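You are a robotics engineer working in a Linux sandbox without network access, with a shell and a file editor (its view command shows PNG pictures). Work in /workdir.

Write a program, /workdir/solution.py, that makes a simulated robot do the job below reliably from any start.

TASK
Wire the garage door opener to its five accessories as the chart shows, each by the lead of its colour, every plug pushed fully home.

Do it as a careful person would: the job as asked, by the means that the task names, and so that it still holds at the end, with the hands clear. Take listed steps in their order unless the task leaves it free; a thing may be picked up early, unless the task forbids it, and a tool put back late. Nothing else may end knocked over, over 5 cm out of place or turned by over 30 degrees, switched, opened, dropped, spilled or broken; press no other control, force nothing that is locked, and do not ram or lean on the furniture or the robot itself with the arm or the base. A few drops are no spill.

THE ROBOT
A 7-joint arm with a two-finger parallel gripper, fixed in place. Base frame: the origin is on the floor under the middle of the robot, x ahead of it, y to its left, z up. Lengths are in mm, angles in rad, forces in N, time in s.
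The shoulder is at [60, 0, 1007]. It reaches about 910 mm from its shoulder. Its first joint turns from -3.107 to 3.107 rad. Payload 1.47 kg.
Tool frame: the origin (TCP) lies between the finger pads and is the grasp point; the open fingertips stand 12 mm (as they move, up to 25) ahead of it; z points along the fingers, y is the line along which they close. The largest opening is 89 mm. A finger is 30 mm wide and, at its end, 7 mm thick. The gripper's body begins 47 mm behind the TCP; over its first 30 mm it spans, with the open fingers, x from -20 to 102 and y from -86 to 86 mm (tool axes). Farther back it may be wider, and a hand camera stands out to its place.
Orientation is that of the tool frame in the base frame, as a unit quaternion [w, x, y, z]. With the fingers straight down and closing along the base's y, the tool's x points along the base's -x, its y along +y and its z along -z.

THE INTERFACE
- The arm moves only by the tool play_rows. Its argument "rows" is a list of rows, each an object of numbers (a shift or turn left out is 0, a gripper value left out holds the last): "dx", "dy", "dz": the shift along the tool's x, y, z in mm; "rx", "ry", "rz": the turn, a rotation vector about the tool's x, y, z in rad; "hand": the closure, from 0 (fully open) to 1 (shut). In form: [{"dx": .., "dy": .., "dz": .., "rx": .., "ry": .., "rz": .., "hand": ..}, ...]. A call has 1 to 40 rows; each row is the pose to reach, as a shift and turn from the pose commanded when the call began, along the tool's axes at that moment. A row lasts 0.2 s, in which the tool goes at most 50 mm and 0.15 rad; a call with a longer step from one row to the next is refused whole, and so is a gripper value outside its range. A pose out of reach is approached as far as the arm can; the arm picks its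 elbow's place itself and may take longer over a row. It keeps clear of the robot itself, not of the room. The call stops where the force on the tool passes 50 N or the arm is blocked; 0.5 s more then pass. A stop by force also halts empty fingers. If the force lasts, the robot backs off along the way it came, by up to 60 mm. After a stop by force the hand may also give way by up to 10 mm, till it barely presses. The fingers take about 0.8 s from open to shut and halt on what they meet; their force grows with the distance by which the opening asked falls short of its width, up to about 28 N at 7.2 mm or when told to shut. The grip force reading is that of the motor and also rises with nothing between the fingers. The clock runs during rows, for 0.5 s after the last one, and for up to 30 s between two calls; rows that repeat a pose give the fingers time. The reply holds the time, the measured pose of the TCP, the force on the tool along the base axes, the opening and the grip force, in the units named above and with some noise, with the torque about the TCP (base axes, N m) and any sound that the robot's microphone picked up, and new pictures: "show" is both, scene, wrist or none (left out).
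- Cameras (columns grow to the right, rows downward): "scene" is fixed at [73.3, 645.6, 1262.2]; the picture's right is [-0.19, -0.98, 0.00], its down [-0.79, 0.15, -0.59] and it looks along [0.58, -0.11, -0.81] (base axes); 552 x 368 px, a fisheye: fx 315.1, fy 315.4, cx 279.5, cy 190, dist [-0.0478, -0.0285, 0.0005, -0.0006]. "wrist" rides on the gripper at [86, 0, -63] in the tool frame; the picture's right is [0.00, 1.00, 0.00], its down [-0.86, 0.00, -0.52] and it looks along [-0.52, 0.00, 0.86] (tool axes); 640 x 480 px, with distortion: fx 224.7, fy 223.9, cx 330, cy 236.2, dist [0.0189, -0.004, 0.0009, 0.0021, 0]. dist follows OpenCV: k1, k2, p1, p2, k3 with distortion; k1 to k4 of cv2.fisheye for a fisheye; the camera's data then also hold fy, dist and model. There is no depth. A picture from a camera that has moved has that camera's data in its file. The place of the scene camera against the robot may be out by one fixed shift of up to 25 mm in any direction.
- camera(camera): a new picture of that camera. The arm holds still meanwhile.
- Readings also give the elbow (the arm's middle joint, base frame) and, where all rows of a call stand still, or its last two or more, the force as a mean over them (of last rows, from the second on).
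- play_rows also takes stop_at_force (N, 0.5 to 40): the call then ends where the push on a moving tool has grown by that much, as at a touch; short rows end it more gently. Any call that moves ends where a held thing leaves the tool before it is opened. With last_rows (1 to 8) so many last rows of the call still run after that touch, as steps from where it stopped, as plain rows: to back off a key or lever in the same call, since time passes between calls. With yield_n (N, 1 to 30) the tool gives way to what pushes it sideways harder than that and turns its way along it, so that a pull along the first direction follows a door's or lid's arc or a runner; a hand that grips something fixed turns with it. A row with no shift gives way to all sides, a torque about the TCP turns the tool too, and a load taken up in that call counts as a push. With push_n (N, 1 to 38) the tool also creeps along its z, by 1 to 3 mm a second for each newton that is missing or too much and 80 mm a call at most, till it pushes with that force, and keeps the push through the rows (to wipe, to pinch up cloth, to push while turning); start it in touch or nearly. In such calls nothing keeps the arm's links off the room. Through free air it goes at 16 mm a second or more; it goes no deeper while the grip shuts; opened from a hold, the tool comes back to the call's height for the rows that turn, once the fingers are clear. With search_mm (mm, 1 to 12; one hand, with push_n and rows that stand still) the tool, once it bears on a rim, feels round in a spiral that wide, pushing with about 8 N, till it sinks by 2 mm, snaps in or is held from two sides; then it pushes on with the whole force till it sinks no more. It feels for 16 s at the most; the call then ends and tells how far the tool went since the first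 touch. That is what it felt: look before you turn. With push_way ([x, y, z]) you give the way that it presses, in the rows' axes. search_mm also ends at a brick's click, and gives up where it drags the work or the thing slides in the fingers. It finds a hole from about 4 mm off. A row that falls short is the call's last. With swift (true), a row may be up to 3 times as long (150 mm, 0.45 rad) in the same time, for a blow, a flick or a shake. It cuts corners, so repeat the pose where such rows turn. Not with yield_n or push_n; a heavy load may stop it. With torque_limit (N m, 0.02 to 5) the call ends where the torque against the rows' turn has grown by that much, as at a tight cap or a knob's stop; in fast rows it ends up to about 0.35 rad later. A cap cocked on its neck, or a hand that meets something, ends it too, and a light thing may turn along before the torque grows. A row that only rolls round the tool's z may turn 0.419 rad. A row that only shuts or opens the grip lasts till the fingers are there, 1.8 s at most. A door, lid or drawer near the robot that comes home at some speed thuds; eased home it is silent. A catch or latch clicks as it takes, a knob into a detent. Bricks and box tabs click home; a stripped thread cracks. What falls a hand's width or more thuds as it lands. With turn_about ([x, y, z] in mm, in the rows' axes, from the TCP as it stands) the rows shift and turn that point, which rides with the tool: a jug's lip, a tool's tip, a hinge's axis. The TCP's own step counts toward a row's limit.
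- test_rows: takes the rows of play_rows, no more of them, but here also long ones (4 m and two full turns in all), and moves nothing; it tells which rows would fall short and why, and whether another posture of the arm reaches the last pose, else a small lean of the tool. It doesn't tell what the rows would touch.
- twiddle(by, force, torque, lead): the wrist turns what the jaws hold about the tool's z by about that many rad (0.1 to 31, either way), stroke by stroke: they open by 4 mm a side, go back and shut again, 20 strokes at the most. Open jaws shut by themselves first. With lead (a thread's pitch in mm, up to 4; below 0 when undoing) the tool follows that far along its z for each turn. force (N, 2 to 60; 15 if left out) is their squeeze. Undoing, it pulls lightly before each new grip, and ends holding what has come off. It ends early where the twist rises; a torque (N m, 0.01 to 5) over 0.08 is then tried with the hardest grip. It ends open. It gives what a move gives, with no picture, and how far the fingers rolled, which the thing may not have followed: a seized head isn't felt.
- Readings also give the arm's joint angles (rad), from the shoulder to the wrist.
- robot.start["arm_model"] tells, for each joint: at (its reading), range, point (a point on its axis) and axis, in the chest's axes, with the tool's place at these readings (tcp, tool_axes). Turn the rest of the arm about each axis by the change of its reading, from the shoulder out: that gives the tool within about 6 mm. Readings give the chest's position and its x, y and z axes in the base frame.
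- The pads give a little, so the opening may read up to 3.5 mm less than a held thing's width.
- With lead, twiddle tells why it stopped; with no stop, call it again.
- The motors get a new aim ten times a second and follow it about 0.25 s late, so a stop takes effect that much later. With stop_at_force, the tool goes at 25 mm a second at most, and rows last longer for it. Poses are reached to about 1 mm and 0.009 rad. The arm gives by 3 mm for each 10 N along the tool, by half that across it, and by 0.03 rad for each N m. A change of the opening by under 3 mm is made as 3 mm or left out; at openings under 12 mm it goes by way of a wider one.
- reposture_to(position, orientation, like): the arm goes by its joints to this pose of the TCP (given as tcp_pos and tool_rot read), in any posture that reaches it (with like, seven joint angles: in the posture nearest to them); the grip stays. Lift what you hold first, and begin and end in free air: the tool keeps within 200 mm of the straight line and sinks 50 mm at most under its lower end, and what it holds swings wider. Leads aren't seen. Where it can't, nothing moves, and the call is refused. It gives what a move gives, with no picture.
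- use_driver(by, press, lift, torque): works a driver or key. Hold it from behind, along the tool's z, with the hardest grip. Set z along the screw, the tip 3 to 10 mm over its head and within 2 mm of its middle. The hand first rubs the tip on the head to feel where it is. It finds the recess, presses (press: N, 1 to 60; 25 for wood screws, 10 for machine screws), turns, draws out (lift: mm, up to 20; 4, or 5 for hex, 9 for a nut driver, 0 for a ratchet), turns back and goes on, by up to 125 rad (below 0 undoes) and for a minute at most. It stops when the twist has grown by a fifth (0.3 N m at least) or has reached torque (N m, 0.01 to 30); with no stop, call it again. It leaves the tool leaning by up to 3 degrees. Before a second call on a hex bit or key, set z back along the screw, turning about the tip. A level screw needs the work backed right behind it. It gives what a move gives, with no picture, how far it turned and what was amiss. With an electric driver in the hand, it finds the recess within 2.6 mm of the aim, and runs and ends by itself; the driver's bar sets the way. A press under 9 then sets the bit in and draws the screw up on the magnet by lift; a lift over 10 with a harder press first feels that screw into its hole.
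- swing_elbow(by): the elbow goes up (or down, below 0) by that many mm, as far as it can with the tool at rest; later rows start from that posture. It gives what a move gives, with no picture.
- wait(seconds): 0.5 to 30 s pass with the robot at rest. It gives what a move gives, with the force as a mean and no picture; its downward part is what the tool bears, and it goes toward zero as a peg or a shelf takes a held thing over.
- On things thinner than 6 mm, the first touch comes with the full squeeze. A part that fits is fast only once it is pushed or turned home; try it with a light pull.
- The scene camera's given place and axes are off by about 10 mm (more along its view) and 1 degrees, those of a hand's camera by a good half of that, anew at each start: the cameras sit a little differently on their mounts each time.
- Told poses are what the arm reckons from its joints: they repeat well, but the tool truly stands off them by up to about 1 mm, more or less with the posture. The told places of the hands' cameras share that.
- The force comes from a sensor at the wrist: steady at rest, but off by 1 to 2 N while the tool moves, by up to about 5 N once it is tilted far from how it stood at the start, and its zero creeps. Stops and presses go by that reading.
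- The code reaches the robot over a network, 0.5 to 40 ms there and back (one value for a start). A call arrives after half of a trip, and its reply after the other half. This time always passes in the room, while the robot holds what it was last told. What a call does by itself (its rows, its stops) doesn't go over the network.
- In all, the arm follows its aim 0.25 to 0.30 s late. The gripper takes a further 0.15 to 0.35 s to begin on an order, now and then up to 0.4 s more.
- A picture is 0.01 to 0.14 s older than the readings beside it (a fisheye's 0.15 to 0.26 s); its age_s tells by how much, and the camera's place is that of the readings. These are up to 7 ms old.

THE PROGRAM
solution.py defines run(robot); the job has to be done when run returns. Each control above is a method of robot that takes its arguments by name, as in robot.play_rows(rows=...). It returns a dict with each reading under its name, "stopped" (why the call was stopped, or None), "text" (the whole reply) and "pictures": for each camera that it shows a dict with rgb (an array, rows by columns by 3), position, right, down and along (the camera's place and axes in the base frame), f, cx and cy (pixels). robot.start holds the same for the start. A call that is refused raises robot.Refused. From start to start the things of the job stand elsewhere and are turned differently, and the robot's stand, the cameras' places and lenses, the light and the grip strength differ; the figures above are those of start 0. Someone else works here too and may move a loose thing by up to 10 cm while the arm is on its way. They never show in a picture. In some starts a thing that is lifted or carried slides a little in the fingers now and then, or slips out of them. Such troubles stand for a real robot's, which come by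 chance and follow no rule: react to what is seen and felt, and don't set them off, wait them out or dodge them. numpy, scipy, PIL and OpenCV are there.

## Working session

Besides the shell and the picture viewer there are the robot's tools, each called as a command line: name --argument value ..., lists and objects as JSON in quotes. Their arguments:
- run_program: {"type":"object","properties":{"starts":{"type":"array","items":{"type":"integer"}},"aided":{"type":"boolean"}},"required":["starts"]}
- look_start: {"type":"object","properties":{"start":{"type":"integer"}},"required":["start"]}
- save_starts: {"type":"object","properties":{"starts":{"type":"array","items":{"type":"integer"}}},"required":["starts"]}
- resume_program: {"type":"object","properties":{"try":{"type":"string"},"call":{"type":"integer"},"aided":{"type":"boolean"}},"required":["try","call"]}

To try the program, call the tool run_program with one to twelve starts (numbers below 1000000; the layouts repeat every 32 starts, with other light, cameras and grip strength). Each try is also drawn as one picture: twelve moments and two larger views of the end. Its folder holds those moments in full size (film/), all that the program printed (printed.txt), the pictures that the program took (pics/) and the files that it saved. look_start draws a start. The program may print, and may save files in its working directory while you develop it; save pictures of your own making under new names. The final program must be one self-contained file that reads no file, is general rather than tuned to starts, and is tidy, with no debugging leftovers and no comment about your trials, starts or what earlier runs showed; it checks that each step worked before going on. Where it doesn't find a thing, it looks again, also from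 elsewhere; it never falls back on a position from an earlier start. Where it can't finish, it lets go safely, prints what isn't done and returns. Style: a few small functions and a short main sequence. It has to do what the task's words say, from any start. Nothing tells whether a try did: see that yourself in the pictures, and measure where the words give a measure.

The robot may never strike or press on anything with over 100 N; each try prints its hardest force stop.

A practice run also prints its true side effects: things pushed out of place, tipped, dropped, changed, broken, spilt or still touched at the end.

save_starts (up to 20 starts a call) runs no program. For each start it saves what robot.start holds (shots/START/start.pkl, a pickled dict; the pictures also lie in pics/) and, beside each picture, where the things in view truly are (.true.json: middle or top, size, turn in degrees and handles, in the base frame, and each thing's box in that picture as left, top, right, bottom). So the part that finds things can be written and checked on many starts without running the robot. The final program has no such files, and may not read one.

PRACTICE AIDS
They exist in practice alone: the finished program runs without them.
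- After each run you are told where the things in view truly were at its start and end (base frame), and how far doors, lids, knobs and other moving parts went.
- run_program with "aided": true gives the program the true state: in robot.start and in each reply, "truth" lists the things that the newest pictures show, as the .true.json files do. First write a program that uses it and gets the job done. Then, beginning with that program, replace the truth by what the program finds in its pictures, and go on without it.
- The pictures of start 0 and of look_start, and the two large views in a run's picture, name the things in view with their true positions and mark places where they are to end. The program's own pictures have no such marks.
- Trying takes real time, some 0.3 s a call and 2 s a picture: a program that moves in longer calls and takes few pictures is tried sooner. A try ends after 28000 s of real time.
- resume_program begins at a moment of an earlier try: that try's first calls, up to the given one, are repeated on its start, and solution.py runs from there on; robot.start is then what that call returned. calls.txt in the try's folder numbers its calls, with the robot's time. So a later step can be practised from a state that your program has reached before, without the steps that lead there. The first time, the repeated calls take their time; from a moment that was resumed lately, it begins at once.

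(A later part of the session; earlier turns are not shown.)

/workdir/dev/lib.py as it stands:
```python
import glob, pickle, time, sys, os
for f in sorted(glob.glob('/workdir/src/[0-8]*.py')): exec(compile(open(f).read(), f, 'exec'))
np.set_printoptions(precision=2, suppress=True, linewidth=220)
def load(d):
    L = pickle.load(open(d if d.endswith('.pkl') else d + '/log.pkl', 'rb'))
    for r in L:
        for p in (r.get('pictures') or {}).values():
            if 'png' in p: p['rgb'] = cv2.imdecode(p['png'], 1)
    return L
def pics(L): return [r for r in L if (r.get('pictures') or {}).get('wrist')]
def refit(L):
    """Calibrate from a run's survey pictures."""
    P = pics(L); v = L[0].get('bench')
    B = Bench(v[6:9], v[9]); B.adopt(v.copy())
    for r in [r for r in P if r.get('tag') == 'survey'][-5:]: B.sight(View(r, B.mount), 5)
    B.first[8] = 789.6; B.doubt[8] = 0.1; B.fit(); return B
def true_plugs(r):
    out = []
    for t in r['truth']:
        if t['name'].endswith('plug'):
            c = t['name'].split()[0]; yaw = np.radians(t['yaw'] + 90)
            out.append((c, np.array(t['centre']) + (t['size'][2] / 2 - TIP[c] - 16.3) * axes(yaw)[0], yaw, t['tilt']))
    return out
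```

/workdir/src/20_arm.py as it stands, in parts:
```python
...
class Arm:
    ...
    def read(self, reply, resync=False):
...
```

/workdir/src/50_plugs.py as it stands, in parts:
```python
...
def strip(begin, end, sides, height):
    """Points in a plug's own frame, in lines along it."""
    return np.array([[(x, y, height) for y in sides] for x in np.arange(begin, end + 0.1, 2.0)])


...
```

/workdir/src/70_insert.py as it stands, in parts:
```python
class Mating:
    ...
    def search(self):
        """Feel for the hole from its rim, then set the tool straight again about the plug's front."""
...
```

run_program --starts '[33,37,42,43,44,45,46,47]' --aided true

```text
start 33: the program ran to its end; ended at 1889 s after 939 calls; force stops 0; side effects: none; picture: runs/009_start33/film.png
truly, at the start (base frame, mm): yellow lead middle [-1.0, 563.0, 743.0]; yellow plug middle [97.0, 605.0, 747.0], turned -53.0 degrees; yellow plug middle [66.0, 647.0, 747.0], turned -53.0 degrees; blue lead middle [226.0, 324.0, 743.0]; blue plug middle [296.0, 406.0, 748.0], turned -54.0 degrees; blue plug middle [326.0, 363.0, 747.0], turned -55.0 degrees; white lead middle [200.0, 360.0, 744.0]; white plug middle [258.0, 452.0, 747.0], turned -17.0 degrees; white plug middle [208.0, 467.0, 747.0], turned -17.0 degrees; red lead middle [386.0, 185.0, 744.0]; red plug middle [395.0, 290.0, 747.0], turned -18.0 degrees; red plug middle [445.0, 274.0, 747.0], turned -18.0 degrees; green lead middle [434.0, 146.0, 744.0]; green plug middle [498.0, 234.0, 748.0], turned -48.0 degrees; green plug middle [529.0, 193.0, 747.0], turned -50.0 degrees
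truly, at the end (base frame, mm): yellow lead middle [127.0, 546.0, 767.0]; yellow plug middle [270.0, 539.0, 790.0], turned -45.0 degrees; yellow plug middle [121.0, 687.0, 790.0], turned -45.0 degrees; blue lead middle [318.0, 368.0, 759.0]; blue plug middle [300.0, 507.0, 789.0], turned -47.0 degrees; blue plug middle [467.0, 341.0, 790.0], turned -45.0 degrees; white lead middle [175.0, 483.0, 755.0]; white plug middle [314.0, 470.0, 749.0], turned -68.0 degrees; white plug middle [192.0, 616.0, 790.0], turned -45.0 degrees; red lead middle [403.0, 241.0, 749.0]; red plug middle [533.0, 271.0, 790.0], turned -49.0 degrees; green lead middle [494.0, 154.0, 755.0]; green plug middle [533.0, 245.0, 748.0], turned -48.0 degrees; green plug middle [601.0, 208.0, 790.0], turned -45.0 degrees; wiring chart middle [340.0, 992.0, 873.0], turned -39.0 degrees
not done: ['port 3', 'port 4', 'port 5'] False

start 37: the program ran to its end; ended at 2487 s after 1299 calls; force stops 0; side effects: none; picture: runs/009_start37/film.png
truly, at the start (base frame, mm): yellow lead middle [433.0, 566.0, 743.0]; yellow plug middle [508.0, 488.0, 747.0], turned -123.0 degrees; yellow plug middle [536.0, 532.0, 747.0], turned -123.0 degrees; blue lead middle [429.0, 195.0, 744.0]; blue plug middle [519.0, 253.0, 747.0], turned -72.0 degrees; blue plug middle [535.0, 204.0, 747.0], turned -72.0 degrees; white lead middle [416.0, 330.0, 743.0]; white plug middle [520.0, 305.0, 747.0], turned -89.0 degrees; white plug middle [519.0, 357.0, 747.0], turned -89.0 degrees; red lead middle [402.0, 154.0, 743.0]; red plug middle [512.0, 152.0, 748.0], turned -97.0 degrees; red plug middle [491.0, 108.0, 747.0], turned -103.0 degrees; green lead middle [430.0, 43.0, 743.0];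 green plug middle [534.0, 15.0, 747.0], turned -119.0 degrees; green plug middle [508.0, -31.0, 747.0], turned -119.0 degrees
truly, at the end (base frame, mm): yellow lead middle [476.0, 446.0, 765.0]; yellow plug middle [572.0, 340.0, 790.0], turned -90.0 degrees; yellow plug middle [571.0, 550.0, 790.0], turned -89.0 degrees; blue lead middle [452.0, 205.0, 754.0]; blue plug middle [571.0, 295.0, 790.0], turned -89.0 degrees; blue plug middle [503.0, 53.0, 747.0], turned -141.0 degrees; white lead middle [476.0, 351.0, 764.0]; white plug middle [571.0, 250.0, 790.0], turned -91.0 degrees; white plug middle [572.0, 450.0, 790.0], turned -89.0 degrees; red lead middle [401.0, 85.0, 743.0]; red plug middle [474.0, 68.0, 748.0], turned -137.0 degrees; red plug middle [502.0, 8.0, 747.0], turned -119.0 degrees; green lead middle [469.0, 12.0, 763.0]; green plug middle [516.0, 173.0, 752.0], turned -80.0 degrees; green plug middle [572.0, -128.0, 790.0], turned -90.0 degrees
not done: ['port 4', 'port 5', 'entry keypad', 'backup battery'] False

start 42: the program ran to its end; ended at 1541 s after 824 calls; force stops 0; side effects: none; picture: runs/009_start42/film.png
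truly, at the start (base frame, mm): yellow lead middle [-7.0, 543.0, 743.0]; yellow plug middle [80.0, 606.0, 747.0], turned -40.0 degrees; yellow plug middle [40.0, 639.0, 747.0], turned -40.0 degrees; blue lead middle [237.0, 350.0, 744.0]; blue plug middle [226.0, 457.0, 747.0], turned -8.0 degrees; blue plug middle [277.0, 450.0, 747.0], turned -8.0 degrees; white lead middle [116.0, 409.0, 743.0]; white plug middle [165.0, 504.0, 747.0], turned -13.0 degrees; white plug middle [115.0, 516.0, 747.0], turned -13.0 degrees; red lead middle [248.0, 284.0, 743.0]; red plug middle [304.0, 373.0, 747.0], turned -46.0 degrees; red plug middle [339.0, 336.0, 747.0], turned -46.0 degrees; green lead middle [381.0, 151.0, 743.0]; green plug middle [464.0, 220.0, 747.0], turned -64.0 degrees; green plug middle [486.0, 173.0, 747.0], turned -64.0 degrees
truly, at the end (base frame, mm): yellow lead middle [127.0, 547.0, 765.0]; yellow plug middle [270.0, 539.0, 790.0], turned -45.0 degrees; yellow plug middle [121.0, 687.0, 790.0], turned -45.0 degrees; blue lead middle [300.0, 363.0, 755.0]; blue plug middle [301.0, 506.0, 790.0], turned -44.0 degrees; white lead middle [189.0, 479.0, 764.0]; white plug middle [327.0, 470.0, 791.0], turned -46.0 degrees; white plug middle [192.0, 616.0, 790.0], turned -44.0 degrees; wiring chart middle [407.0, 938.0, 873.0], turned -61.0 degrees
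not done: ['port 3', 'port 4', 'entry keypad'] False

start 43: the program ran to its end; ended at 2752 s after 1327 calls; force stops 0; side effects: none; picture: runs/009_start43/film.png
truly, at the start (base frame, mm): yellow lead middle [396.0, 467.0, 743.0]; yellow plug middle [503.0, 454.0, 747.0], turned -83.0 degrees; yellow plug middle [496.0, 505.0, 747.0], turned -83.0 degrees; blue lead middle [410.0, 71.0, 744.0]; blue plug middle [503.0, 123.0, 747.0], turned -74.0 degrees; blue plug middle [518.0, 73.0, 748.0], turned -77.0 degrees; white lead middle [396.0, 306.0, 743.0]; white plug middle [499.0, 278.0, 747.0], turned -91.0 degrees; white plug middle [500.0, 330.0, 747.0], turned -91.0 degrees; red lead middle [411.0, -2.0, 744.0]; red plug middle [515.0, 11.0, 747.0], turned -96.0 degrees; red plug middle [510.0, -41.0, 747.0], turned -96.0 degrees; green lead middle [389.0, -156.0, 743.0]; green plug middle [474.0, -89.0, 747.0], turned -65.0 degrees; green plug middle [495.0, -136.0, 747.0], turned -65.0 degrees
truly, at the end (base frame, mm): yellow lead middle [477.0, 346.0, 765.0]; yellow plug middle [572.0, 240.0, 790.0], turned -90.0 degrees; yellow plug middle [572.0, 450.0, 790.0], turned -90.0 degrees; blue lead middle [483.0, 76.0, 759.0]; blue plug middle [571.0, 194.0, 790.0], turned -88.0 degrees; blue plug middle [571.0, -40.0, 790.0], turned -90.0 degrees; white lead middle [477.0, 251.0, 763.0]; white plug middle [572.0, 150.0, 790.0], turned -90.0 degrees; white plug middle [572.0, 350.0, 790.0], turned -90.0 degrees; red lead middle [414.0, 63.0, 744.0]; red plug middle [538.0, 85.0, 747.0], turned -89.0 degrees; red plug middle [474.0, -45.0, 747.0], turned -141.0 degrees; green lead middle [458.0, -121.0, 756.0]; green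 plug middle [515.0, 35.0, 750.0], turned -60.0 degrees; green plug middle [572.0, -228.0, 790.0], turned -91.0 degrees; wiring chart middle [853.0, 385.0, 873.0], turned -80.0 degrees
not done: ['port 4', 'port 5', 'backup battery'] False

start 44: the program ran to its end; ended at 2223 s after 1098 calls; force stops 0; side effects: none; picture: runs/009_start44/film.png
truly, at the start (base frame, mm): yellow lead middle [93.0, 511.0, 744.0]; yellow plug middle [172.0, 585.0, 747.0], turned -33.0 degrees; yellow plug middle [129.0, 612.0, 747.0], turned -32.0 degrees; blue lead middle [320.0, 275.0, 743.0]; blue plug middle [356.0, 376.0, 747.0], turned -33.0 degrees; blue plug middle [400.0, 348.0, 747.0], turned -34.0 degrees; white lead middle [135.0, 429.0, 743.0]; white plug middle [236.0, 482.0, 747.0], turned -50.0 degrees; white plug middle [194.0, 505.0, 748.0], turned -57.0 degrees; red lead middle [329.0, 204.0, 744.0]; red plug middle [399.0, 283.0, 748.0], turned -57.0 degrees; red plug middle [430.0, 238.0, 747.0], turned -57.0 degrees; green lead middle [435.0, 114.0, 743.0]; green plug middle [500.0, 200.0, 747.0], turned -51.0 degrees; green plug middle [533.0, 160.0, 747.0], turned -51.0 degrees
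truly, at the end (base frame, mm): yellow lead middle [144.0, 516.0, 766.0]; yellow plug middle [250.0, 453.0, 752.0], turned -139.0 degrees; yellow plug middle [157.0, 652.0, 790.0], turned -44.0 degrees; blue lead middle [357.0, 324.0, 762.0]; blue plug middle [337.0, 471.0, 790.0], turned -44.0 degrees; blue plug middle [503.0, 305.0, 790.0], turned -46.0 degrees; white lead middle [238.0, 450.0, 770.0]; white plug middle [368.0, 440.0, 790.0], turned -45.0 degrees; white plug middle [227.0, 580.0, 790.0], turned -43.0 degrees; red lead middle [427.0, 213.0, 752.0]; red plug middle [350.0, 357.0, 748.0], turned 5.0 degrees; red plug middle [570.0, 236.0, 790.0], turned -46.0 degrees; green lead middle [472.0, 168.0, 757.0]; green plug middle [366.0, 312.0, 749.0], turned 4.0 degrees; green plug middle [636.0, 173.0, 790.0], turned -46.0 degrees; wiring chart middle [401.0, 807.0, 873.0], turned -27.0 degrees
not done: ['port 1', 'port 4', 'port 5'] True

start 45: the program ran to its end; ended at 1999 s after 1020 calls; force stops 0; side effects: none; picture: runs/009_start45/film.png
truly, at the start (base frame, mm): yellow lead middle [393.0, 465.0, 743.0]; yellow plug middle [501.0, 454.0, 747.0], turned -84.0 degrees; yellow plug middle [494.0, 506.0, 747.0], turned -82.0 degrees; blue lead middle [395.0, 244.0, 743.0]; blue plug middle [496.0, 278.0, 747.0], turned -84.0 degrees; blue plug middle [501.0, 227.0, 747.0], turned -85.0 degrees; white lead middle [389.0, 420.0, 745.0]; white plug middle [468.0, 349.0, 747.0], turned -116.0 degrees; white plug middle [495.0, 393.0, 748.0], turned -118.0 degrees; red lead middle [422.0, 127.0, 743.0]; red plug middle [526.0, 110.0, 747.0], turned -113.0 degrees; red plug middle [505.0, 63.0, 747.0], turned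 -114.0 degrees; green lead middle [374.0, -184.0, 743.0]; green plug middle [442.0, -101.0, 747.0], turned -53.0 degrees; green plug middle [473.0, -143.0, 747.0], turned -54.0 degrees
truly, at the end (base frame, mm): yellow lead middle [451.0, 429.0, 755.0]; yellow plug middle [511.0, 287.0, 749.0], turned -134.0 degrees; yellow plug middle [572.0, 500.0, 790.0], turned -90.0 degrees; blue lead middle [481.0, 129.0, 765.0]; blue plug middle [571.0, 245.0, 790.0], turned -89.0 degrees; blue plug middle [571.0, 10.0, 790.0], turned -91.0 degrees; white lead middle [476.0, 301.0, 763.0]; white plug middle [571.0, 200.0, 790.0], turned -91.0 degrees; white plug middle [571.0, 399.0, 790.0], turned -88.0 degrees; red lead middle [461.0, 80.0, 752.0]; red plug middle [570.0, 155.0, 790.0], turned -90.0 degrees; red plug middle [524.0, -61.0, 747.0], turned -146.0 degrees; green lead middle [494.0, -34.0, 772.0]; green plug middle [572.0, 110.0, 790.0], turned -90.0 degrees; green plug middle [572.0, -178.0, 790.0], turned -90.0 degrees; wiring chart middle [942.0, 543.0, 873.0], turned -76.0 degrees
not done: ['port 1', 'backup battery'] False

start 46: the program ran to its end; ended at 1587 s after 808 calls; force stops 0; side effects: none; picture: runs/009_start46/film.png
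truly, at the start (base frame, mm): yellow lead middle [-4.0, 476.0, 741.0]; yellow plug middle [73.0, 552.0, 748.0], turned -32.0 degrees; yellow plug middle [28.0, 578.0, 747.0], turned -32.0 degrees; blue lead middle [210.0, 354.0, 743.0]; blue plug middle [265.0, 446.0, 747.0], turned -45.0 degrees; blue plug middle [302.0, 409.0, 747.0], turned -45.0 degrees; white lead middle [99.0, 551.0, 743.0]; white plug middle [206.0, 551.0, 747.0], turned -76.0 degrees; white plug middle [193.0, 601.0, 747.0], turned -76.0 degrees; red lead middle [310.0, 267.0, 743.0]; red plug middle [329.0, 371.0, 747.0], turned -24.0 degrees; red plug middle [376.0, 350.0, 747.0], turned -24.0 degrees; green lead middle [431.0, 235.0, 743.0]; green plug middle [472.0, 335.0, 747.0], turned -36.0 degrees; green plug middle [514.0, 304.0, 747.0], turned -36.0 degrees
truly, at the end (base frame, mm): yellow lead middle [162.0, 583.0, 764.0]; yellow plug middle [305.0, 574.0, 790.0], turned -45.0 degrees; yellow plug middle [157.0, 723.0, 790.0], turned -45.0 degrees; blue lead middle [358.0, 395.0, 761.0]; blue plug middle [337.0, 542.0, 790.0], turned -44.0 degrees; blue plug middle [503.0, 376.0, 790.0], turned -46.0 degrees; white lead middle [226.0, 529.0, 761.0]; white plug middle [368.0, 511.0, 790.0], turned -46.0 degrees; white plug middle [227.0, 652.0, 790.0], turned -45.0 degrees; red lead middle [424.0, 331.0, 761.0]; red plug middle [399.0, 477.0, 790.0], turned -44.0 degrees; red plug middle [570.0, 306.0, 790.0], turned -46.0 degrees; green lead middle [478.0, 281.0, 768.0]; green plug middle [426.0, 438.0, 787.0], turned -42.0 degrees; green plug middle [636.0, 244.0, 790.0], turned -46.0 degrees; wiring chart middle [227.0, 984.0, 873.0], turned -24.0 degrees
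not done: ['port 5'] False

start 47: the program ran to its end; ended at 1393 s after 718 calls; force stops 0; side effects: none; picture: runs/009_start47/film.png
truly, at the start (base frame, mm): yellow lead middle [18.0, 561.0, 743.0]; yellow plug middle [124.0, 578.0, 747.0], turned -67.0 degrees; yellow plug middle [104.0, 626.0, 747.0], turned -67.0 degrees; blue lead middle [200.0, 369.0, 744.0]; blue plug middle [278.0, 455.0, 748.0], turned -50.0 degrees; blue plug middle [288.0, 408.0, 747.0], turned -48.0 degrees; white lead middle [264.0, 413.0, 744.0]; white plug middle [308.0, 509.0, 747.0], turned -7.0 degrees; white plug middle [255.0, 521.0, 747.0], turned -12.0 degrees; red lead middle [342.0, 342.0, 745.0]; red plug middle [352.0, 447.0, 747.0], turned -19.0 degrees; red plug middle [400.0, 430.0, 747.0], turned -21.0 degrees; green lead middle [518.0, 171.0, 743.0]; green plug middle [569.0, 266.0, 747.0], turned -42.0 degrees; green plug middle [607.0, 231.0, 747.0], turned -42.0 degrees
truly, at the end (base frame, mm): yellow lead middle [164.0, 583.0, 763.0]; yellow plug middle [305.0, 574.0, 790.0], turned -45.0 degrees; yellow plug middle [157.0, 723.0, 790.0], turned -45.0 degrees; blue lead middle [356.0, 396.0, 762.0]; blue plug middle [337.0, 542.0, 790.0], turned -44.0 degrees; blue plug middle [503.0, 376.0, 790.0], turned -45.0 degrees; white lead middle [380.0, 342.0, 751.0]; white plug middle [436.0, 426.0, 748.0], turned 134.0 degrees; white plug middle [319.0, 412.0, 748.0], turned 6.0 degrees; red lead middle [444.0, 275.0, 755.0]; red plug middle [404.0, 417.0, 750.0], turned -1.0 degrees; red plug middle [570.0, 306.0, 790.0], turned -45.0 degrees; green lead middle [479.0, 289.0, 773.0]; green plug middle [433.0, 447.0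, 790.0], turned -45.0 degrees; green plug middle [636.0, 244.0, 790.0], turned -45.0 degrees; wiring chart middle [429.0, 1026.0, 873.0], turned -50.0 degrees
not done: ['port 3', 'port 4', 'wall control'] False
```

```bash
cd /workdir && cat > dev/sum.py <<'E'
import sys,re,glob
only=[a[1:] for a in sys.argv[1:] if a.startswith('-')]
for d in sorted(sum([glob.glob(a) for a in sys.argv[1:] if not a.startswith('-')],[])):
    print('#####',d)
    T=open(d+'/dbg.txt').read().replace('array(','').replace('np.float64','')
    T=re.sub(r'  note \d+ \{\'heard\': \'snap\'\}\n','',T); T=re.sub(r'[ ]+',' ',T)
    for blk in T.split('== ')[1:]:
        L=blk.strip().split('\n'); o=[re.sub(r'[\[\]\(\)]|\.(?=[,\]\s])','',L[0]).replace(', ',',').replace(' call ',' #')]
        for l in L[1:]:
            w=l.split()
            if w[0]=='way':
                if '(0.26, 0.0, True)' not in l: o.append(l.split('[')[0].strip())
                elif float(l.split('[')[1].replace(']','').split()[5])<0: o.append('FLIP')
            elif w[0]=='clutter':
                if float(w[1])>0 or float(w[-1])<0.75: o.append(f'cl{float(w[1]):.0f} e{float(w[3]):.0f},{float(w[4]):.0f}:{float(w[5]):.0f} s{w[-1]}')
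            elif w[0]=='touched':
                if abs(float(w[2]))>1.2: o.append('touch '+w[2])
            elif w[0]=='width':
                if abs(float(w[1])-15)>0.4: o.append('w '+w[1])
            elif w[0]=='hole':
                if 'None' in l: o.append('nohole')
                if "'true'" in l: o.append('T'+re.sub(r'[\[\]\(\) ]','',l.split("'true',")[1]))
            elif w[0]=='searched': o.append('SEARCH '+w[1]+re.sub(r'(\.\d)\d','\\1',l[l.rindex('['):]))
            elif w[0]=='push':
                P=[x for x in w if ':' in x]
                if 'SNAP' in l: o.append((f"max{max(int(x.split(':')[1].split(',')[0]) for x in P)} " if P else '')+'OK')
                elif P: o.append('p'+P[-1])
            elif w[0]=='caught': o.append(f'c{float(w[1])-float(w[2]):.0f}')
            elif w[0]=='more': o.append('g'+w[1][:-1])
            elif w[0]=='laid': o.append('laid' + ('' if l.endswith('None') else '!'))
            elif w[0]=='check': o.append(re.sub(r'(\.\d)\d(?=[ \]])','\\1',l[6:l.rindex(']')+1]))
            elif w[0]=='eased' or 'since the first touch' in l: pass
            else: o.append(l.strip()[:110])
        s=' | '.join(o)
        if 'bad' in only and (re.search(r'OK \| g[-\d.]+$',s) and 'SEARCH' not in s or len(o)==1 or o[-1].startswith('laid') and o[1].startswith('park') and len(o)<5): continue
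        if 'nofinal' in only and s.startswith('final'): continue
        print(s)
E
python3 dev/sum.py runs/009_start42 runs/009_start46 runs/009_start47 -nofinal | cut -c1-260
```

```text
##### runs/009_start42
green beam receiver #21  120,-320,-19,0.95, 103,-272,-19,0.92 | FLIP | touch 1.56 | T-0.3,-0.4,-0.5,0,90 | p6.9:4,-2,-0 | max14 OK | g0.2
green beam receiver #50  93,-276,33,0.88 | park at [ 80. -328.] | laid
green beam receiver #69  77,-325,10,0.96
red backup battery #71  105,-104,-4,0.9,104,-52,1,0.99 | FLIP | T0.1,0.2,-0.2,0,90 | p2.9:11,-1,-3 | max11 OK | g0.6
red backup battery #100  92,-55,44,0.99 | park at [ 90. -143.] | cl48 e30,-0:20 s1.00 | dragged None
red backup battery #119  82,-43,57,1.0 | park at [ 70. -143.] | cl124 e-20,40:0 s1.00 | dragged None
red backup battery #134 123,-40,64,1.0 | park at [ 110. -143.] | cl212 e-0,-25:0 s1.00 | dragged None
white wall control #149 137,183,33,0.99,110,140,31,0.98 | REFUSED reposture_to it found no way there; nothing moved | REFUSED reposture_to it found no way there; nothing moved | REFUSED reposture_to it found no way there; nothing moved | way (0.4, 0.0, True) |
white wall control #189 109,185,-4,0.99, 96,137,-14,0.98 | T-0.9,-0.2,-0.3,-1,90 | p6.1:5,1,-1 | p3.6:17,4,-5
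white wall control #213  91,134,-18,0.98
blue port 2 #217 101,60,53,0.95,96,10,67,0.88 | park at [80. 2.] | FLIP | laid
blue port 2 #236 101,60,53,0.96,78,7,30,0.94 | FLIP | T0.1,0.,-0.7,1,90 | p7.1:6,1,-1 | max14 OK | g0.8
blue port 2 #267 77,9,38,0.93
red port 4 #271 101,-41,56,1.0 | FLIP | cl228 e-0,-25:0 s1.00 | dragged None
red port 4 #286  82,-54,52,1.0 | FLIP | cl144 e-30,25:16 s1.00 | w 15.60 | dragged None
red port 4 #301 114,-63,49,1.0 | FLIP | cl192 e0,-25:0 s1.00 | dragged None
red port 4 #316  96,-78,48,0.98 | FLIP | cl124 e0,-25:0 s1.00 | dragged None
red port 4 #331  78,-94,42,0.99 | FLIP | cl68 e20,0:20 s1.00 | dragged None
red port 4 #350  80,-89,42,1.0 | FLIP | cl152 e0,-25:0 s1.00 | w 15.60 | dragged None
red port 4 #365  63,-106,34,1.0 | FLIP | cl116 e-10,-25:8 s1.00 | w 15.60 | dragged None
red port 4 #380  57,-133,23,0.99 | FLIP | cl96 e0,-25:0 s1.00 | dragged None
red port 4 #395  47,-156,17,0.98 | FLIP | cl84 e20,-0:24 s1.00 | dragged None
red port 4 #414  49,-141,18,0.99 | FLIP | cl196 e0,-25:0 s1.00 | dragged None
blue entry keypad #429  26,-123,19,0.9 | way None
blue entry keypad #431  26,-123,19,0.92 | way None
blue entry keypad #433  26,-122,19,0.92 | way None
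blue entry keypad #435  26,-123,19,0.91 | way None
blue entry keypad #437  26,-122,19,0.91 | way None
blue entry keypad #439  26,-123,19,0.89 | way None
blue entry keypad #441  26,-122,19,0.89 | way None
blue entry keypad #443  26,-122,19,0.91 | way None
blue entry keypad #445  26,-122,19,0.92 | way None
blue entry keypad #447  26,-122,19,0.89 | way None
white port 3 #451  90,134,-18,0.98 | T-1.9,0.5,-0.5,0,90 | p7.6:7,1,-3 | p3.6:14,1,-5 | c5 | putting back None 14.80 [ 0.3 -0.6 0.1] | laid
white port 3 #481 75,1,-39,0.94 | cl44 e10,-0:0 s0.91 | dragged None
white port 3 #494 69,-4,-42,0.96 | cl4 e0,0:4 s0.94 | T2.,-0.5,2.9,0,75 | p13.4:15,1,-8 | SEARCH 11.04[-25.0 -0.6 2.8] | c4 | putting back None 15.20 [ 0.2 -0.5 0.1] | laid
white port 3 #524  78,-21,-46,0.97 | T1.9,0.5,2.1,-1,80 | p10.3:13,1,-5 | SEARCH 7.51[-21.5 0.2 -1.4] | c4 | putting back None 14.80 [-0.1 -0.8 0.2] | laid
white port 3 #556  70,-16,-37,0.97 | T1.8,-0.,2.1,-1,79 | p13.7:16,2,-7 | SEARCH 9.18[-23.1 0.4 0.1] | c6 | putting back None 14.80 [ 0.2 -0.5 0.3] | laid
white port 3 #587  75,-18,-39,0.97 | T0.3,0.1,1.6,0,80 | p12.5:13,2,-6 | SEARCH 7.57[-21.5 0.7 0.1] | c5 | putting back stopped in row 3: the force on the tool changed by as much as was asked; the commanded pose now l | laid!
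white port 3 #630  309,-175,-95,0.52 | FLIP | weak close view [] -0.03
white port 3 #652  309,-173,-93,0.53 | FLIP | weak close view [] -0.13
white port 3 #674  309,-175,-94,0.52 | FLIP | weak close view [] -0.11
white port 3 #694 310,495,89,0.57 | weak close view [] 0.01
yellow beam sender #702 105,321,6,0.99,100,271,6,1.0 | park at [ 80. 255.] | laid
yellow beam sender #715 105,321,6,0.95, 80,254,-1,0.99 | T-0.7,0.1,0.,0,90 | p7.6:5,0,0 | max18 OK | g0.2
yellow beam sender #741  74,250,-3,0.95
yellow port 1 #743  74,251,-3,0.96 | T0.3,-0.1,-1.2,0,92 | p7.4:4,-1,1 | max13 OK | g0.2
green port 5 #771  77,-325,9,0.96 | FLIP | T0.2,-0.1,-0.3,0,90 | p6.4:4,1,-1 | max11 OK | g-0.1
##### runs/009_start46
green beam receiver #23  59,-249,8,0.93, 66,-198,9,0.93 | T0.2,0.5,-0.8,0,90 | p8.4:4,-1,-1 | max12 OK | g0.3
green beam receiver #51  63,-205,44,0.92 | park at [ 90. -328.] | way (0.4, 0.0, True) | laid
green beam receiver #68  83,-324,14,0.96
red backup battery #70  120,-120,20,0.92,137,-72,21,0.99 | T-0.3,0.4,-0.1,0,90 | p4.7:10,-1,-5 | max9 OK | g0.6
red backup battery #98 131,-81,73,0.98
white wall control #102  72,189,-29,0.99, 98,145,-29,0.96 | T-1.2,0.5,-1.,0,90 | p6.0:6,2,-2 | max12 OK | g-0.3
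white wall control #129  98,144,-25,0.96
blue port 2 #133 131,26,0,0.99,132,-25,-2,0.96 | T0.2,-0.3,-0.6,0,89 | p7.4:6,1,-1 | max12 OK | g0.9
blue port 2 #163 123,-28,-42,0.94 | park at [100. -3.] | laid
blue port 2 #182 91,-9,-18,0.96
red port 4 #186 131,-82,74,0.99 | FLIP | T0.4,0.3,-1.5,0,92 | p4.6:9,1,-2 | max11 OK | g1.2
blue entry keypad #215 91,-9,-18,0.97 | FLIP | T0.,0.2,-1.1,0,90 | p6.5:6,-0,-2 | max13 OK | g0.2
white port 3 #245  98,145,-26,0.96 | note 255 {'stopped in row 6': 'the held thing left the tool; the commanded pose is now the measured one'} | putting back stopped in row 6: the held thing left the tool; the commanded pose is now the measured one 0.00 [
white port 3 #260  82,136,-30,0.98 | T-1.3,0.4,-0.9,0,90 | p6.0:5,1,-1 | max10 OK | g-0.6
yellow beam sender #285 205,287,41,1.0,137,99,-21,0.99 | T-0.5,0.5,-0.6,0,90 | p8.3:4,2,-1 | max11 OK | g0.8
yellow beam sender #312 137,100,-22,0.98 | park at [ 80. 230.] | cl120 e20,-0:12 s1.00 | dragged None
yellow beam sender #327 130,108,-71,0.99 | park at [140. 230.] | cl204 e-0,25:0 s1.00 | dragged None
yellow beam sender #338 109,117,-53,0.99 | park at [ 80. 233.] | cl24 e0,0:24 s1.00 | laid!
yellow port 1 #353 104,228,-30,0.8 | cl4 e0,0:4 s1.00 | T-3.5,0.5,2.2,0,99 | p11.2:13,2,-3 | SEARCH 3.73[-17.7 0.3 -4.4] | c4 | putting back None 14.70 [-0.2 0.8 -0.9] | laid | note 383 {'heard': 'thud'}
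yellow port 1 #384  70,116,-48,0.99 | T-0.9,0.1,0.4,0,87 | p6.6:4,1,-1 | p5.6:15,2,-4 | c5 | putting back None 14.70 [ 0.2 1.4 -0.8] | laid
yellow port 1 #415  69,121,-43,0.99 | T-1.8,0.5,-0.1,0,89 | p6.7:5,-1,-1 | max15 OK | g-0.6
green port 5 #444  83,-323,13,0.98 | FLIP | T1.,0.4,-0.7,0,97 | p15.4:14,1,-4 | SEARCH 8.29[-22.2 -0.0 -1.4] | c3 | putting back None 14.70 [ 0. 1.1 -1. ] | laid!
green port 5 #478  75,-102,38,0.99 | FLIP | T-1.5,0.2,2.3,1,78 | p12.8:14,-0,-4 | SEARCH 8.99[-22.9 -0.2 2.2] | c4 | putting back None 15.00 [ 0.3 0.8 -0.9] | laid
green port 5 #513  78,-102,40,0.99 | FLIP | T-1.5,0.1,2.3,1,77 | p12.8:16,1,-3 | SEARCH 8.39[-22.3 -0.2 2.8] | c4 | putting back None 15.00 [ 0.1 1. -1. ] | laid
green port 5 #547  71,-111,29,0.99 | FLIP | T-1.6,0.6,1.7,0,77 | p11.9:16,0,-4 | SEARCH 8.06[-22.0 0.1 2.9] | c4 | putting back None 15.00 [ 0. 0.5 -0.9] | laid! | note 580 {'heard': 'thud'}
green port 5 #583  51,-151,2,0.96 | FLIP | cl4 e0,0:4 s0.98 | T-0.7,-0.,2.4,0,74 | p13.1:11,-1,-4 | SEARCH 9.15[-23.1 -0.3 2.9] | c5 | putting back None 15.00 [-0.3 1. -0.7] | laid
green port 5 #618  75,-102,35,0.99 | FLIP | T-1.5,0.7,2.2,1,77 | p12.4:12,-0,-3 | SEARCH 8.52[-22.5 -0.3 3.0] | c4 | putting back None 15.00 [-0.3 0.8 -1.8] | laid
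green port 5 #653  79,-102,37,0.99 | FLIP | T-2.1,0.3,2.1,0,77 | p12.5:12,-0,-4 | SEARCH 8.31[-22.3 -0.2 2.4 ] | c3 | putting back None 15.00 [-0.1 0.6 -1.1] | laid!
green port 5 #688  68,-140,15,0.98 | FLIP | T-1.3,0.9,2.2,0,75 | p12.6:12,0,-3 | SEARCH 9.02[-23.0 0.4 3.6] | c3 | putting back None 15.00 [-0.5 0.7 -0.9] | laid
green port 5 #723  76,-103,34,0.99 | FLIP | T-1.3,-0.2,1.6,0,77 | p12.6:12,-0,-3 | SEARCH 8.40[-22.4 0.3 2.2] | c4 | putting back stopped in row 3: the force on the tool changed by as much as was asked; the commanded pose now l | laid!
##### runs/009_start47
green beam receiver #21  44,-366,3,0.96, 47,-314,5,0.94 | touch 2.04 | T0.8,0.1,-0.8,0,90 | p7.6:7,-1,-3 | max21 OK | g1.2
green beam receiver #53  46,-313,5,0.94 | park at [ 130. -338.] | laid
green beam receiver #72  119,-327,39,0.97
red backup battery #74  47,-80,24,0.98, 69,-35,28,0.99 | T-0.3,0.3,-0.2,0,90 | p5.0:8,-2,-4 | max9 OK | g0.4
red backup battery #99  69,-34,42,0.99 | park at [ 70. -162.] | cl52 e-20,-25:4 s1.00 | dragged None
red backup battery #114  67,-64,40,0.98 | park at [ 70. -162.] | cl12 e0,0:12 s1.00 | laid
red backup battery #133  67,-160,0,0.98
white wall control #137 94,74,66,0.97, 48,-76,37,0.96 | way (0.26, (0.0), False) | dragged None
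white wall control #155 126,66,63,0.96, 47,-77,35,0.97 | way (0.26, (0.0), False) | dragged None | note 170 {'out of reach, approached as far as the arm can': "row 3 (row 3: the arm would meet the robot's body
white wall control #173 153,66,60,0.98, 45,-77,32,0.96 | way (0.26, (0.0), False) | cl0 e0,0:0 s0.73 | dragged None | note 188 {'out of reach, approached as far as the arm can': "row 2 (row 2: the arm would meet the robot's body
white wall control #191 182,70,62,0.99, 43,-76,22,0.96 | way (0.26, (0.0), False) | dragged None | note 205 {'out of reach, approached as far as the arm can': "row 4 (row 4: the arm would meet the robot's body | note 206 {'out of reach, approached as far as th
white wall control #209 210,75,66,0.93, 44,-77,16,0.97 | way (0.26, (0.0), False) | cl0 e0,0:0 s0.73 | dragged None | note 223 {'out of reach, approached as far as the arm can': 'row 3 (row 3: joint 1 at its end (1 is at the sho | note 224 {'out of reach, appr
white wall control #227 237,77,71,0.91, 46,-79,13,0.98 | way (0.26, (0.0), False) | cl0 e0,0:0 s0.70 | dragged None | note 239 {'out of reach, approached as far as the arm can': 'row 2 (row 2: joint 1 at its end (1 is at the sho | note 240 {'out of reach, appr
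white wall control #243 258,91,79,0.93, 48,-79,8,0.98 | way (0.26, (0.0), False) | cl0 e0,0:0 s0.69 | dragged None
white wall control #260 110,-85,41,0.56, 55,-75,5,0.98 | way (0.26, (0.0), False) | weak close view [] 0.04
white wall control #268  55,-75,5,0.98, 94,-78,-170,0.58 | way (0.26, (0.0), False) | dragged None
white wall control #284  79,-73,12,0.98,117,-79,-164,0.57 | way (0.26, (0.0), False) | dragged None
blue port 2 #302 134,9,-1,0.98,134,-33,2,0.7 | T-0.4,0.2,-1.,0,90 | p7.8:3,-0,-2 | max10 OK | g0.1
blue port 2 #330 111,-48,-3,0.83 | park at [90. -3.] | FLIP | cl196 e-20,0:4 s0.99 | dragged None
blue port 2 #349 117,-52,-12,0.82 | park at [90. -3.] | cl8 e0,0:8 s0.99 | laid
blue port 2 #368 89,-7,3,0.96
red port 4 #372 125,-98,44,0.75 | FLIP | cl72 e0,-25:0 s0.95 | w 15.60 | dragged None
red port 4 #387  107,-117,42,0.61 | FLIP | cl172 e0,-25:0 s1.00 | w 15.90 | note 396 {'stopped in row 3': 'the held thing left the tool; the commanded pose is now the measured one'} | dragged stopped in row 3: the held thing left the tool; the commanded pose i
red port 4 #402  98,-123,39,0.72 | FLIP | cl196 e0,-25:0 s1.00 | w 15.60 | dragged None
red port 4 #417  79,-144,34,0.97 | FLIP | cl188 e-0,-25:0 s1.00 | dragged None
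red port 4 #432  66,-166,22,0.99 | FLIP | cl108 e30,0:0 s1.00 | dragged None
red port 4 #451  46,-158,22,0.98 | FLIP | cl56 e-10,-25:0 s1.00 | dragged None
red port 4 #466  48,-186,13,0.94 | FLIP | cl64 e20,0:0 s1.00 | dragged None
red port 4 #485  29,-182,16,0.99 | FLIP | T-0.,0.1,-0.8,0,90 | p6.2:12,-1,-4 | SEARCH 5.03[-19.0 0.5 0.5] | c3 | putting back None 14.80 [-0.1 0.2 -1.1] | laid
red port 4 #521  66,-59,25,1.0 | FLIP | cl144 e-50,0:20 s1.00 | touch 2.99 | w 0.00
red port 4 #537  35,-56,37,0.99 | way None
blue entry keypad #539  51,-13,2,0.96 | cl12 e0,0:12 s1.00 | nohole | T0.7,0.1,-0.9,0,90 | p6.4:6,0,-2 | max14 OK | g0.7
white port 3 #567  27,-107,175,0.85,116,-34,52,0.97 | way None
white port 3 #569  27,-107,175,0.85,116,-34,52,0.97 | way None
white port 3 #571  27,-107,175,0.86,116,-34,52,0.97 | way None
white port 3 #573  27,-107,175,0.85,116,-34,52,0.97 | way None
white port 3 #575  27,-107,175,0.85,116,-34,52,0.97 | way None
white port 3 #577  27,-107,175,0.85,116,-34,52,0.97 | way None
white port 3 #579  27,-107,175,0.85,116,-34,53,0.97 | way None
white port 3 #581  27,-107,175,0.85,116,-34,52,0.97 | way None
white port 3 #583  26,-107,176,0.83,116,-34,52,0.97 | way None
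white port 3 #585  27,-107,175,0.86,116,-34,52,0.97 | way None
yellow beam sender #587 120,269,-20,0.99,139,221,-22,0.99 | T0.1,-0.5,-0.6,0,90 | p7.1:5,1,-2 | max14 OK | g0.8
yellow beam sender #614 134,220,-44,0.99 | park at [110. 230.] | laid
yellow beam sender #629 103,222,-33,0.89
yellow port 1 #631 103,223,-32,0.91 | T0.1,-0.2,-0.7,0,90 | p6.8:5,1,-1 | max13 OK | g0.5
green port 5 #660  120,-327,40,0.98 | FLIP | T-0.8,-0.2,-1.2,0,90 | p7.2:5,-0,-2 | max21 OK | g0.1
```

```bash
cd /workdir && python3 dev/sheet.py 0.8 3 009/42:70-73,100-103,119-120,271-274 009/47:73-74,136-137 009/46:284-285 && python3 -c "
import cv2;print(cv2.imread('/workdir/view/a.png').shape)"
```

```text
(1152, 1536, 3)
```

View /workdir/view/a.png

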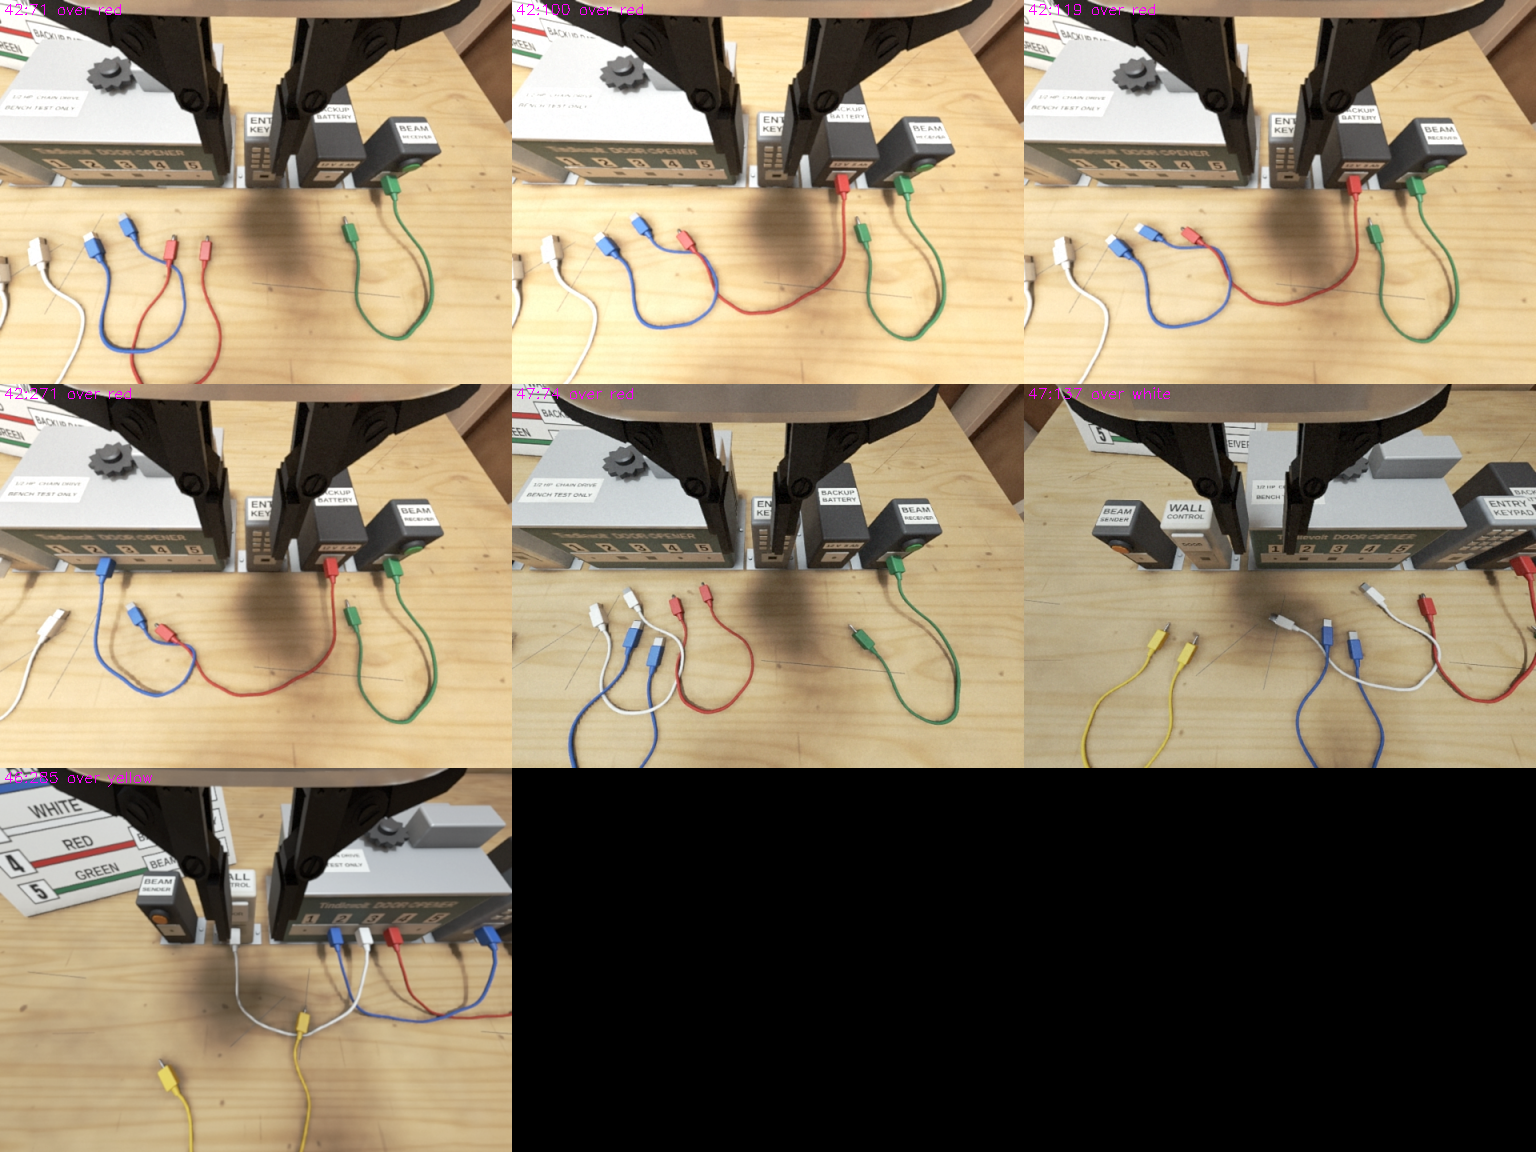

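```bash
cd /workdir && python3 dev/sum.py runs/009_start33 runs/009_start44 runs/009_start45 -nofinal -bad | cut -c1-215 | sed -E 's/putting back None [0-9. ]+\[[^]]*\]/pb/' | awk '{k=$1$2$3; if(k==p)n++; else n=0; p=k; if(n<4)print}'; grep -h -A4 caught runs/009_*/dbg.txt | grep -A3 -E "caught" | awk '/caught/{c=$2-$3} /caught/{print int(c+0.5)}' | sort -n | uniq -c | tr '\n' ';'
```

```text
##### runs/009_start33
red backup battery #76  75,-221,23,0.97, 99,-175,28,0.98 | T-0.3,-0.2,-0.5,0,90 | p5.4:13,0,-5 | SEARCH 2.08[-16.0 -0.8 0.0] | OK | g2.0
white wall control #111 106,82,27,0.96,82,36,27,0.97 | REFUSED reposture_to it found no way there; nothing moved | REFUSED reposture_to it found no way there; nothing moved | REFUSED reposture_to it found no way the
red port 4 #247  98,-176,31,0.97 | FLIP | T0.2,-0.1,-0.5,0,90 | p6.9:12,2,-3 | SEARCH 5.90[-19.9 -1.1 -0.1] | c3 | pb | laid
red port 4 #283 102,-61,50,0.97 | FLIP | T0.3,0.1,0.7,1,88 | p6.8:13,2,-5 | SEARCH 5.73[-19.7 -1.2 -0.4] | c3 | pb | laid!
red port 4 #318 103,-70,46,0.98 | FLIP | T-0.1,0.1,0.3,0,87 | p6.0:15,2,-5 | SEARCH 6.06[-20.0 -1.0 0.6] | c4 | pb | laid!
red port 4 #354 105,-58,49,0.98 | FLIP | T0.4,-0.5,-0.1,0,88 | p6.8:13,2,-4 | SEARCH 5.86[-19.8 -0.9 0.1] | c4 | pb | laid!
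white port 3 #638 29,44,6,0.64 | weak close view [0.56] 0.55 | cl344 e-10,-25:4 s0.64 | w 0.00
white port 3 #650 34,12,-26,0.65 | way None
white port 3 #652 33,11,-28,0.66 | way None
white port 3 #654 33,11,-28,0.66 | way None
yellow beam sender #668  82,310,-5,0.99, 88,259,-8,0.99 | T-0.3,0.1,-0.5,0,90 | p13.4:12,5,-5 | SEARCH 4.96[-18.9 -0.6 -0.0] | c5 | pb | laid
green port 5 #767  26,-304,-6,0.76 | FLIP | cl168 e-20,-0:0 s0.86 | dragged None
green port 5 #786  34,-304,1,0.94 | FLIP | cl124 e-0,-25:0 s0.99 | w 0.00
green port 5 #800  34,-304,-1,0.92 | FLIP | cl96 e-0,-25:0 s0.98 | w 0.00
green port 5 #814  34,-303,-1,0.73 | FLIP | cl92 e-0,-25:0 s0.99 | w 0.00
##### runs/009_start44
green beam receiver #21  96,-313,-7,0.98, 91,-263,-5,0.98 | T-0.2,-0.2,-1.3,0,93 | p8.8:3,-0,1 | p5.4:20,-4,-6 | c4 | note 51 {'heard': 'pop'} | pb | laid
blue port 2 #223 83,-7,-11,0.98 | REFUSED reposture_to it found no way there; nothing moved
red port 4 #228  95,-144,46,0.98 | FLIP | T0.4,-0.3,-1.2,0,93 | p6.6:12,1,-2 | SEARCH 5.79[-19.7 -0.3 -0.3] | c4 | pb | laid
red port 4 #264  74,-57,50,0.97 | FLIP | T0.2,-0.3,-0.7,1,88 | p6.5:13,-1,-4 | SEARCH 4.80[-18.8 -0.6 -0.0] | c4 | pb | laid
red port 4 #298  67,-74,47,0.98 | way (0.4, 0.0, True) | T-0.2,-0.3,-0.2,1,88 | p5.8:15,0,-5 | SEARCH 5.15[-19.1 -0.2 0.1 ] | c3 | pb | laid
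red port 4 #335  68,-62,45,0.97 | FLIP | T0.3,-0.5,0.,0,88 | p6.5:13,-0,-4 | SEARCH 5.89[-19.8 -0.2 -0.5] | c3 | pb | laid
yellow port 1 #654  45,236,34,0.84 | way None
yellow port 1 #656  45,236,34,0.82 | way None
yellow port 1 #658  46,236,34,0.83 | way None
yellow port 1 #660  46,236,33,0.84 | way (0.4, 0.0, True) | cl4 e0,0:4 s1.00 | nohole | T5.6,-0.6,-0.3,1,88 | p11.5:12,1,-3 | SEARCH 9.49[-23.4 -0.0 0.2] | c4 | pb | laid
green port 5 #780  83,-323,13,0.98 | FLIP | T-0.8,-0.5,-1.4,0,90 | p7.0:5,0,-1 | p3.9:14,0,-4 | c5 | pb | laid
green port 5 #817  83,-101,47,1.0 | FLIP | cl164 e-10,-25:0 s0.97 | dragged None
green port 5 #832  72,-128,41,0.99 | FLIP | T-1.4,-0.,1.9,0,73 | p11.9:15,-0,-4 | SEARCH 8.87[-22.8 -0.4 4.3] | c4 | pb | laid
green port 5 #868  68,-107,34,0.99 | FLIP | T-0.1,0.,2.4,1,74 | p12.9:12,-0,-2 | SEARCH 9.53[-23.5 -0.4 3.5] | c3 | pb | laid
##### runs/009_start45
red backup battery #72  79,-138,-26,0.94, 58,-91,-22,0.97 | FLIP | T1.1,0.3,-1.2,0,90 | p7.4:12,-1,-2 | SEARCH 6.40[-20.4 -0.9 0.5] | c5 | pb | laid
red backup battery #108  123,-283,-22,0.99, 68,-125,32,0.94 | FLIP | T-0.9,0.1,-0.3,0,90 | p5.3:15,0,-3 | SEARCH 4.34[-18.3 -0.5 0.2] | c3 | pb | laid!
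red backup battery #143  95,-287,-8,0.99, 70,-131,41,0.97 | FLIP | cl112 e30,-0:12 s1.00 | dragged None
red backup battery #162  66,-289,-11,0.99, 69,-130,40,0.98 | FLIP | T0.2,-0.,-0.6,0,90 | p5.9:14,-1,-4 | SEARCH 4.92[-18.9 -0.3 0.5] | c4 | pb | laid!
blue port 2 #461 89,76,6,0.98,69,2,-1,0.95 | T0.,0.4,-0.4,0,90 | p7.1:7,2,-2 | p5.9:14,2,-4 | c5 | pb | laid
yellow port 1 #647  85,253,7,0.99 | T0.2,0.6,0.2,0,90 | p7.7:6,1,-0 | p5.5:16,3,-4 | c5 | pb | laid
yellow port 1 #679  85,101,-48,0.98 | T-1.4,0.2,0.3,0,85 | p8.6:8,2,-4 | p6.8:23,4,-8 | c5 | pb | laid | note 713 {'heard': 'thud'}
yellow port 1 #714  63,128,-33,0.98 | T-0.4,0.,0.4,0,83 | p13.4:11,2,-4 | SEARCH 7.06[-21.0 -0.5 0.5] | c5 | pb | laid!
yellow port 1 #745  63,119,-37,0.98 | T-1.8,-0.2,0.3,-1,83 | p8.5:9,2,-5 | p7.4:19,3,-5 | c4 | pb | laid
     19 3;     58 4;     27 5;      6 6;      2 7;
```

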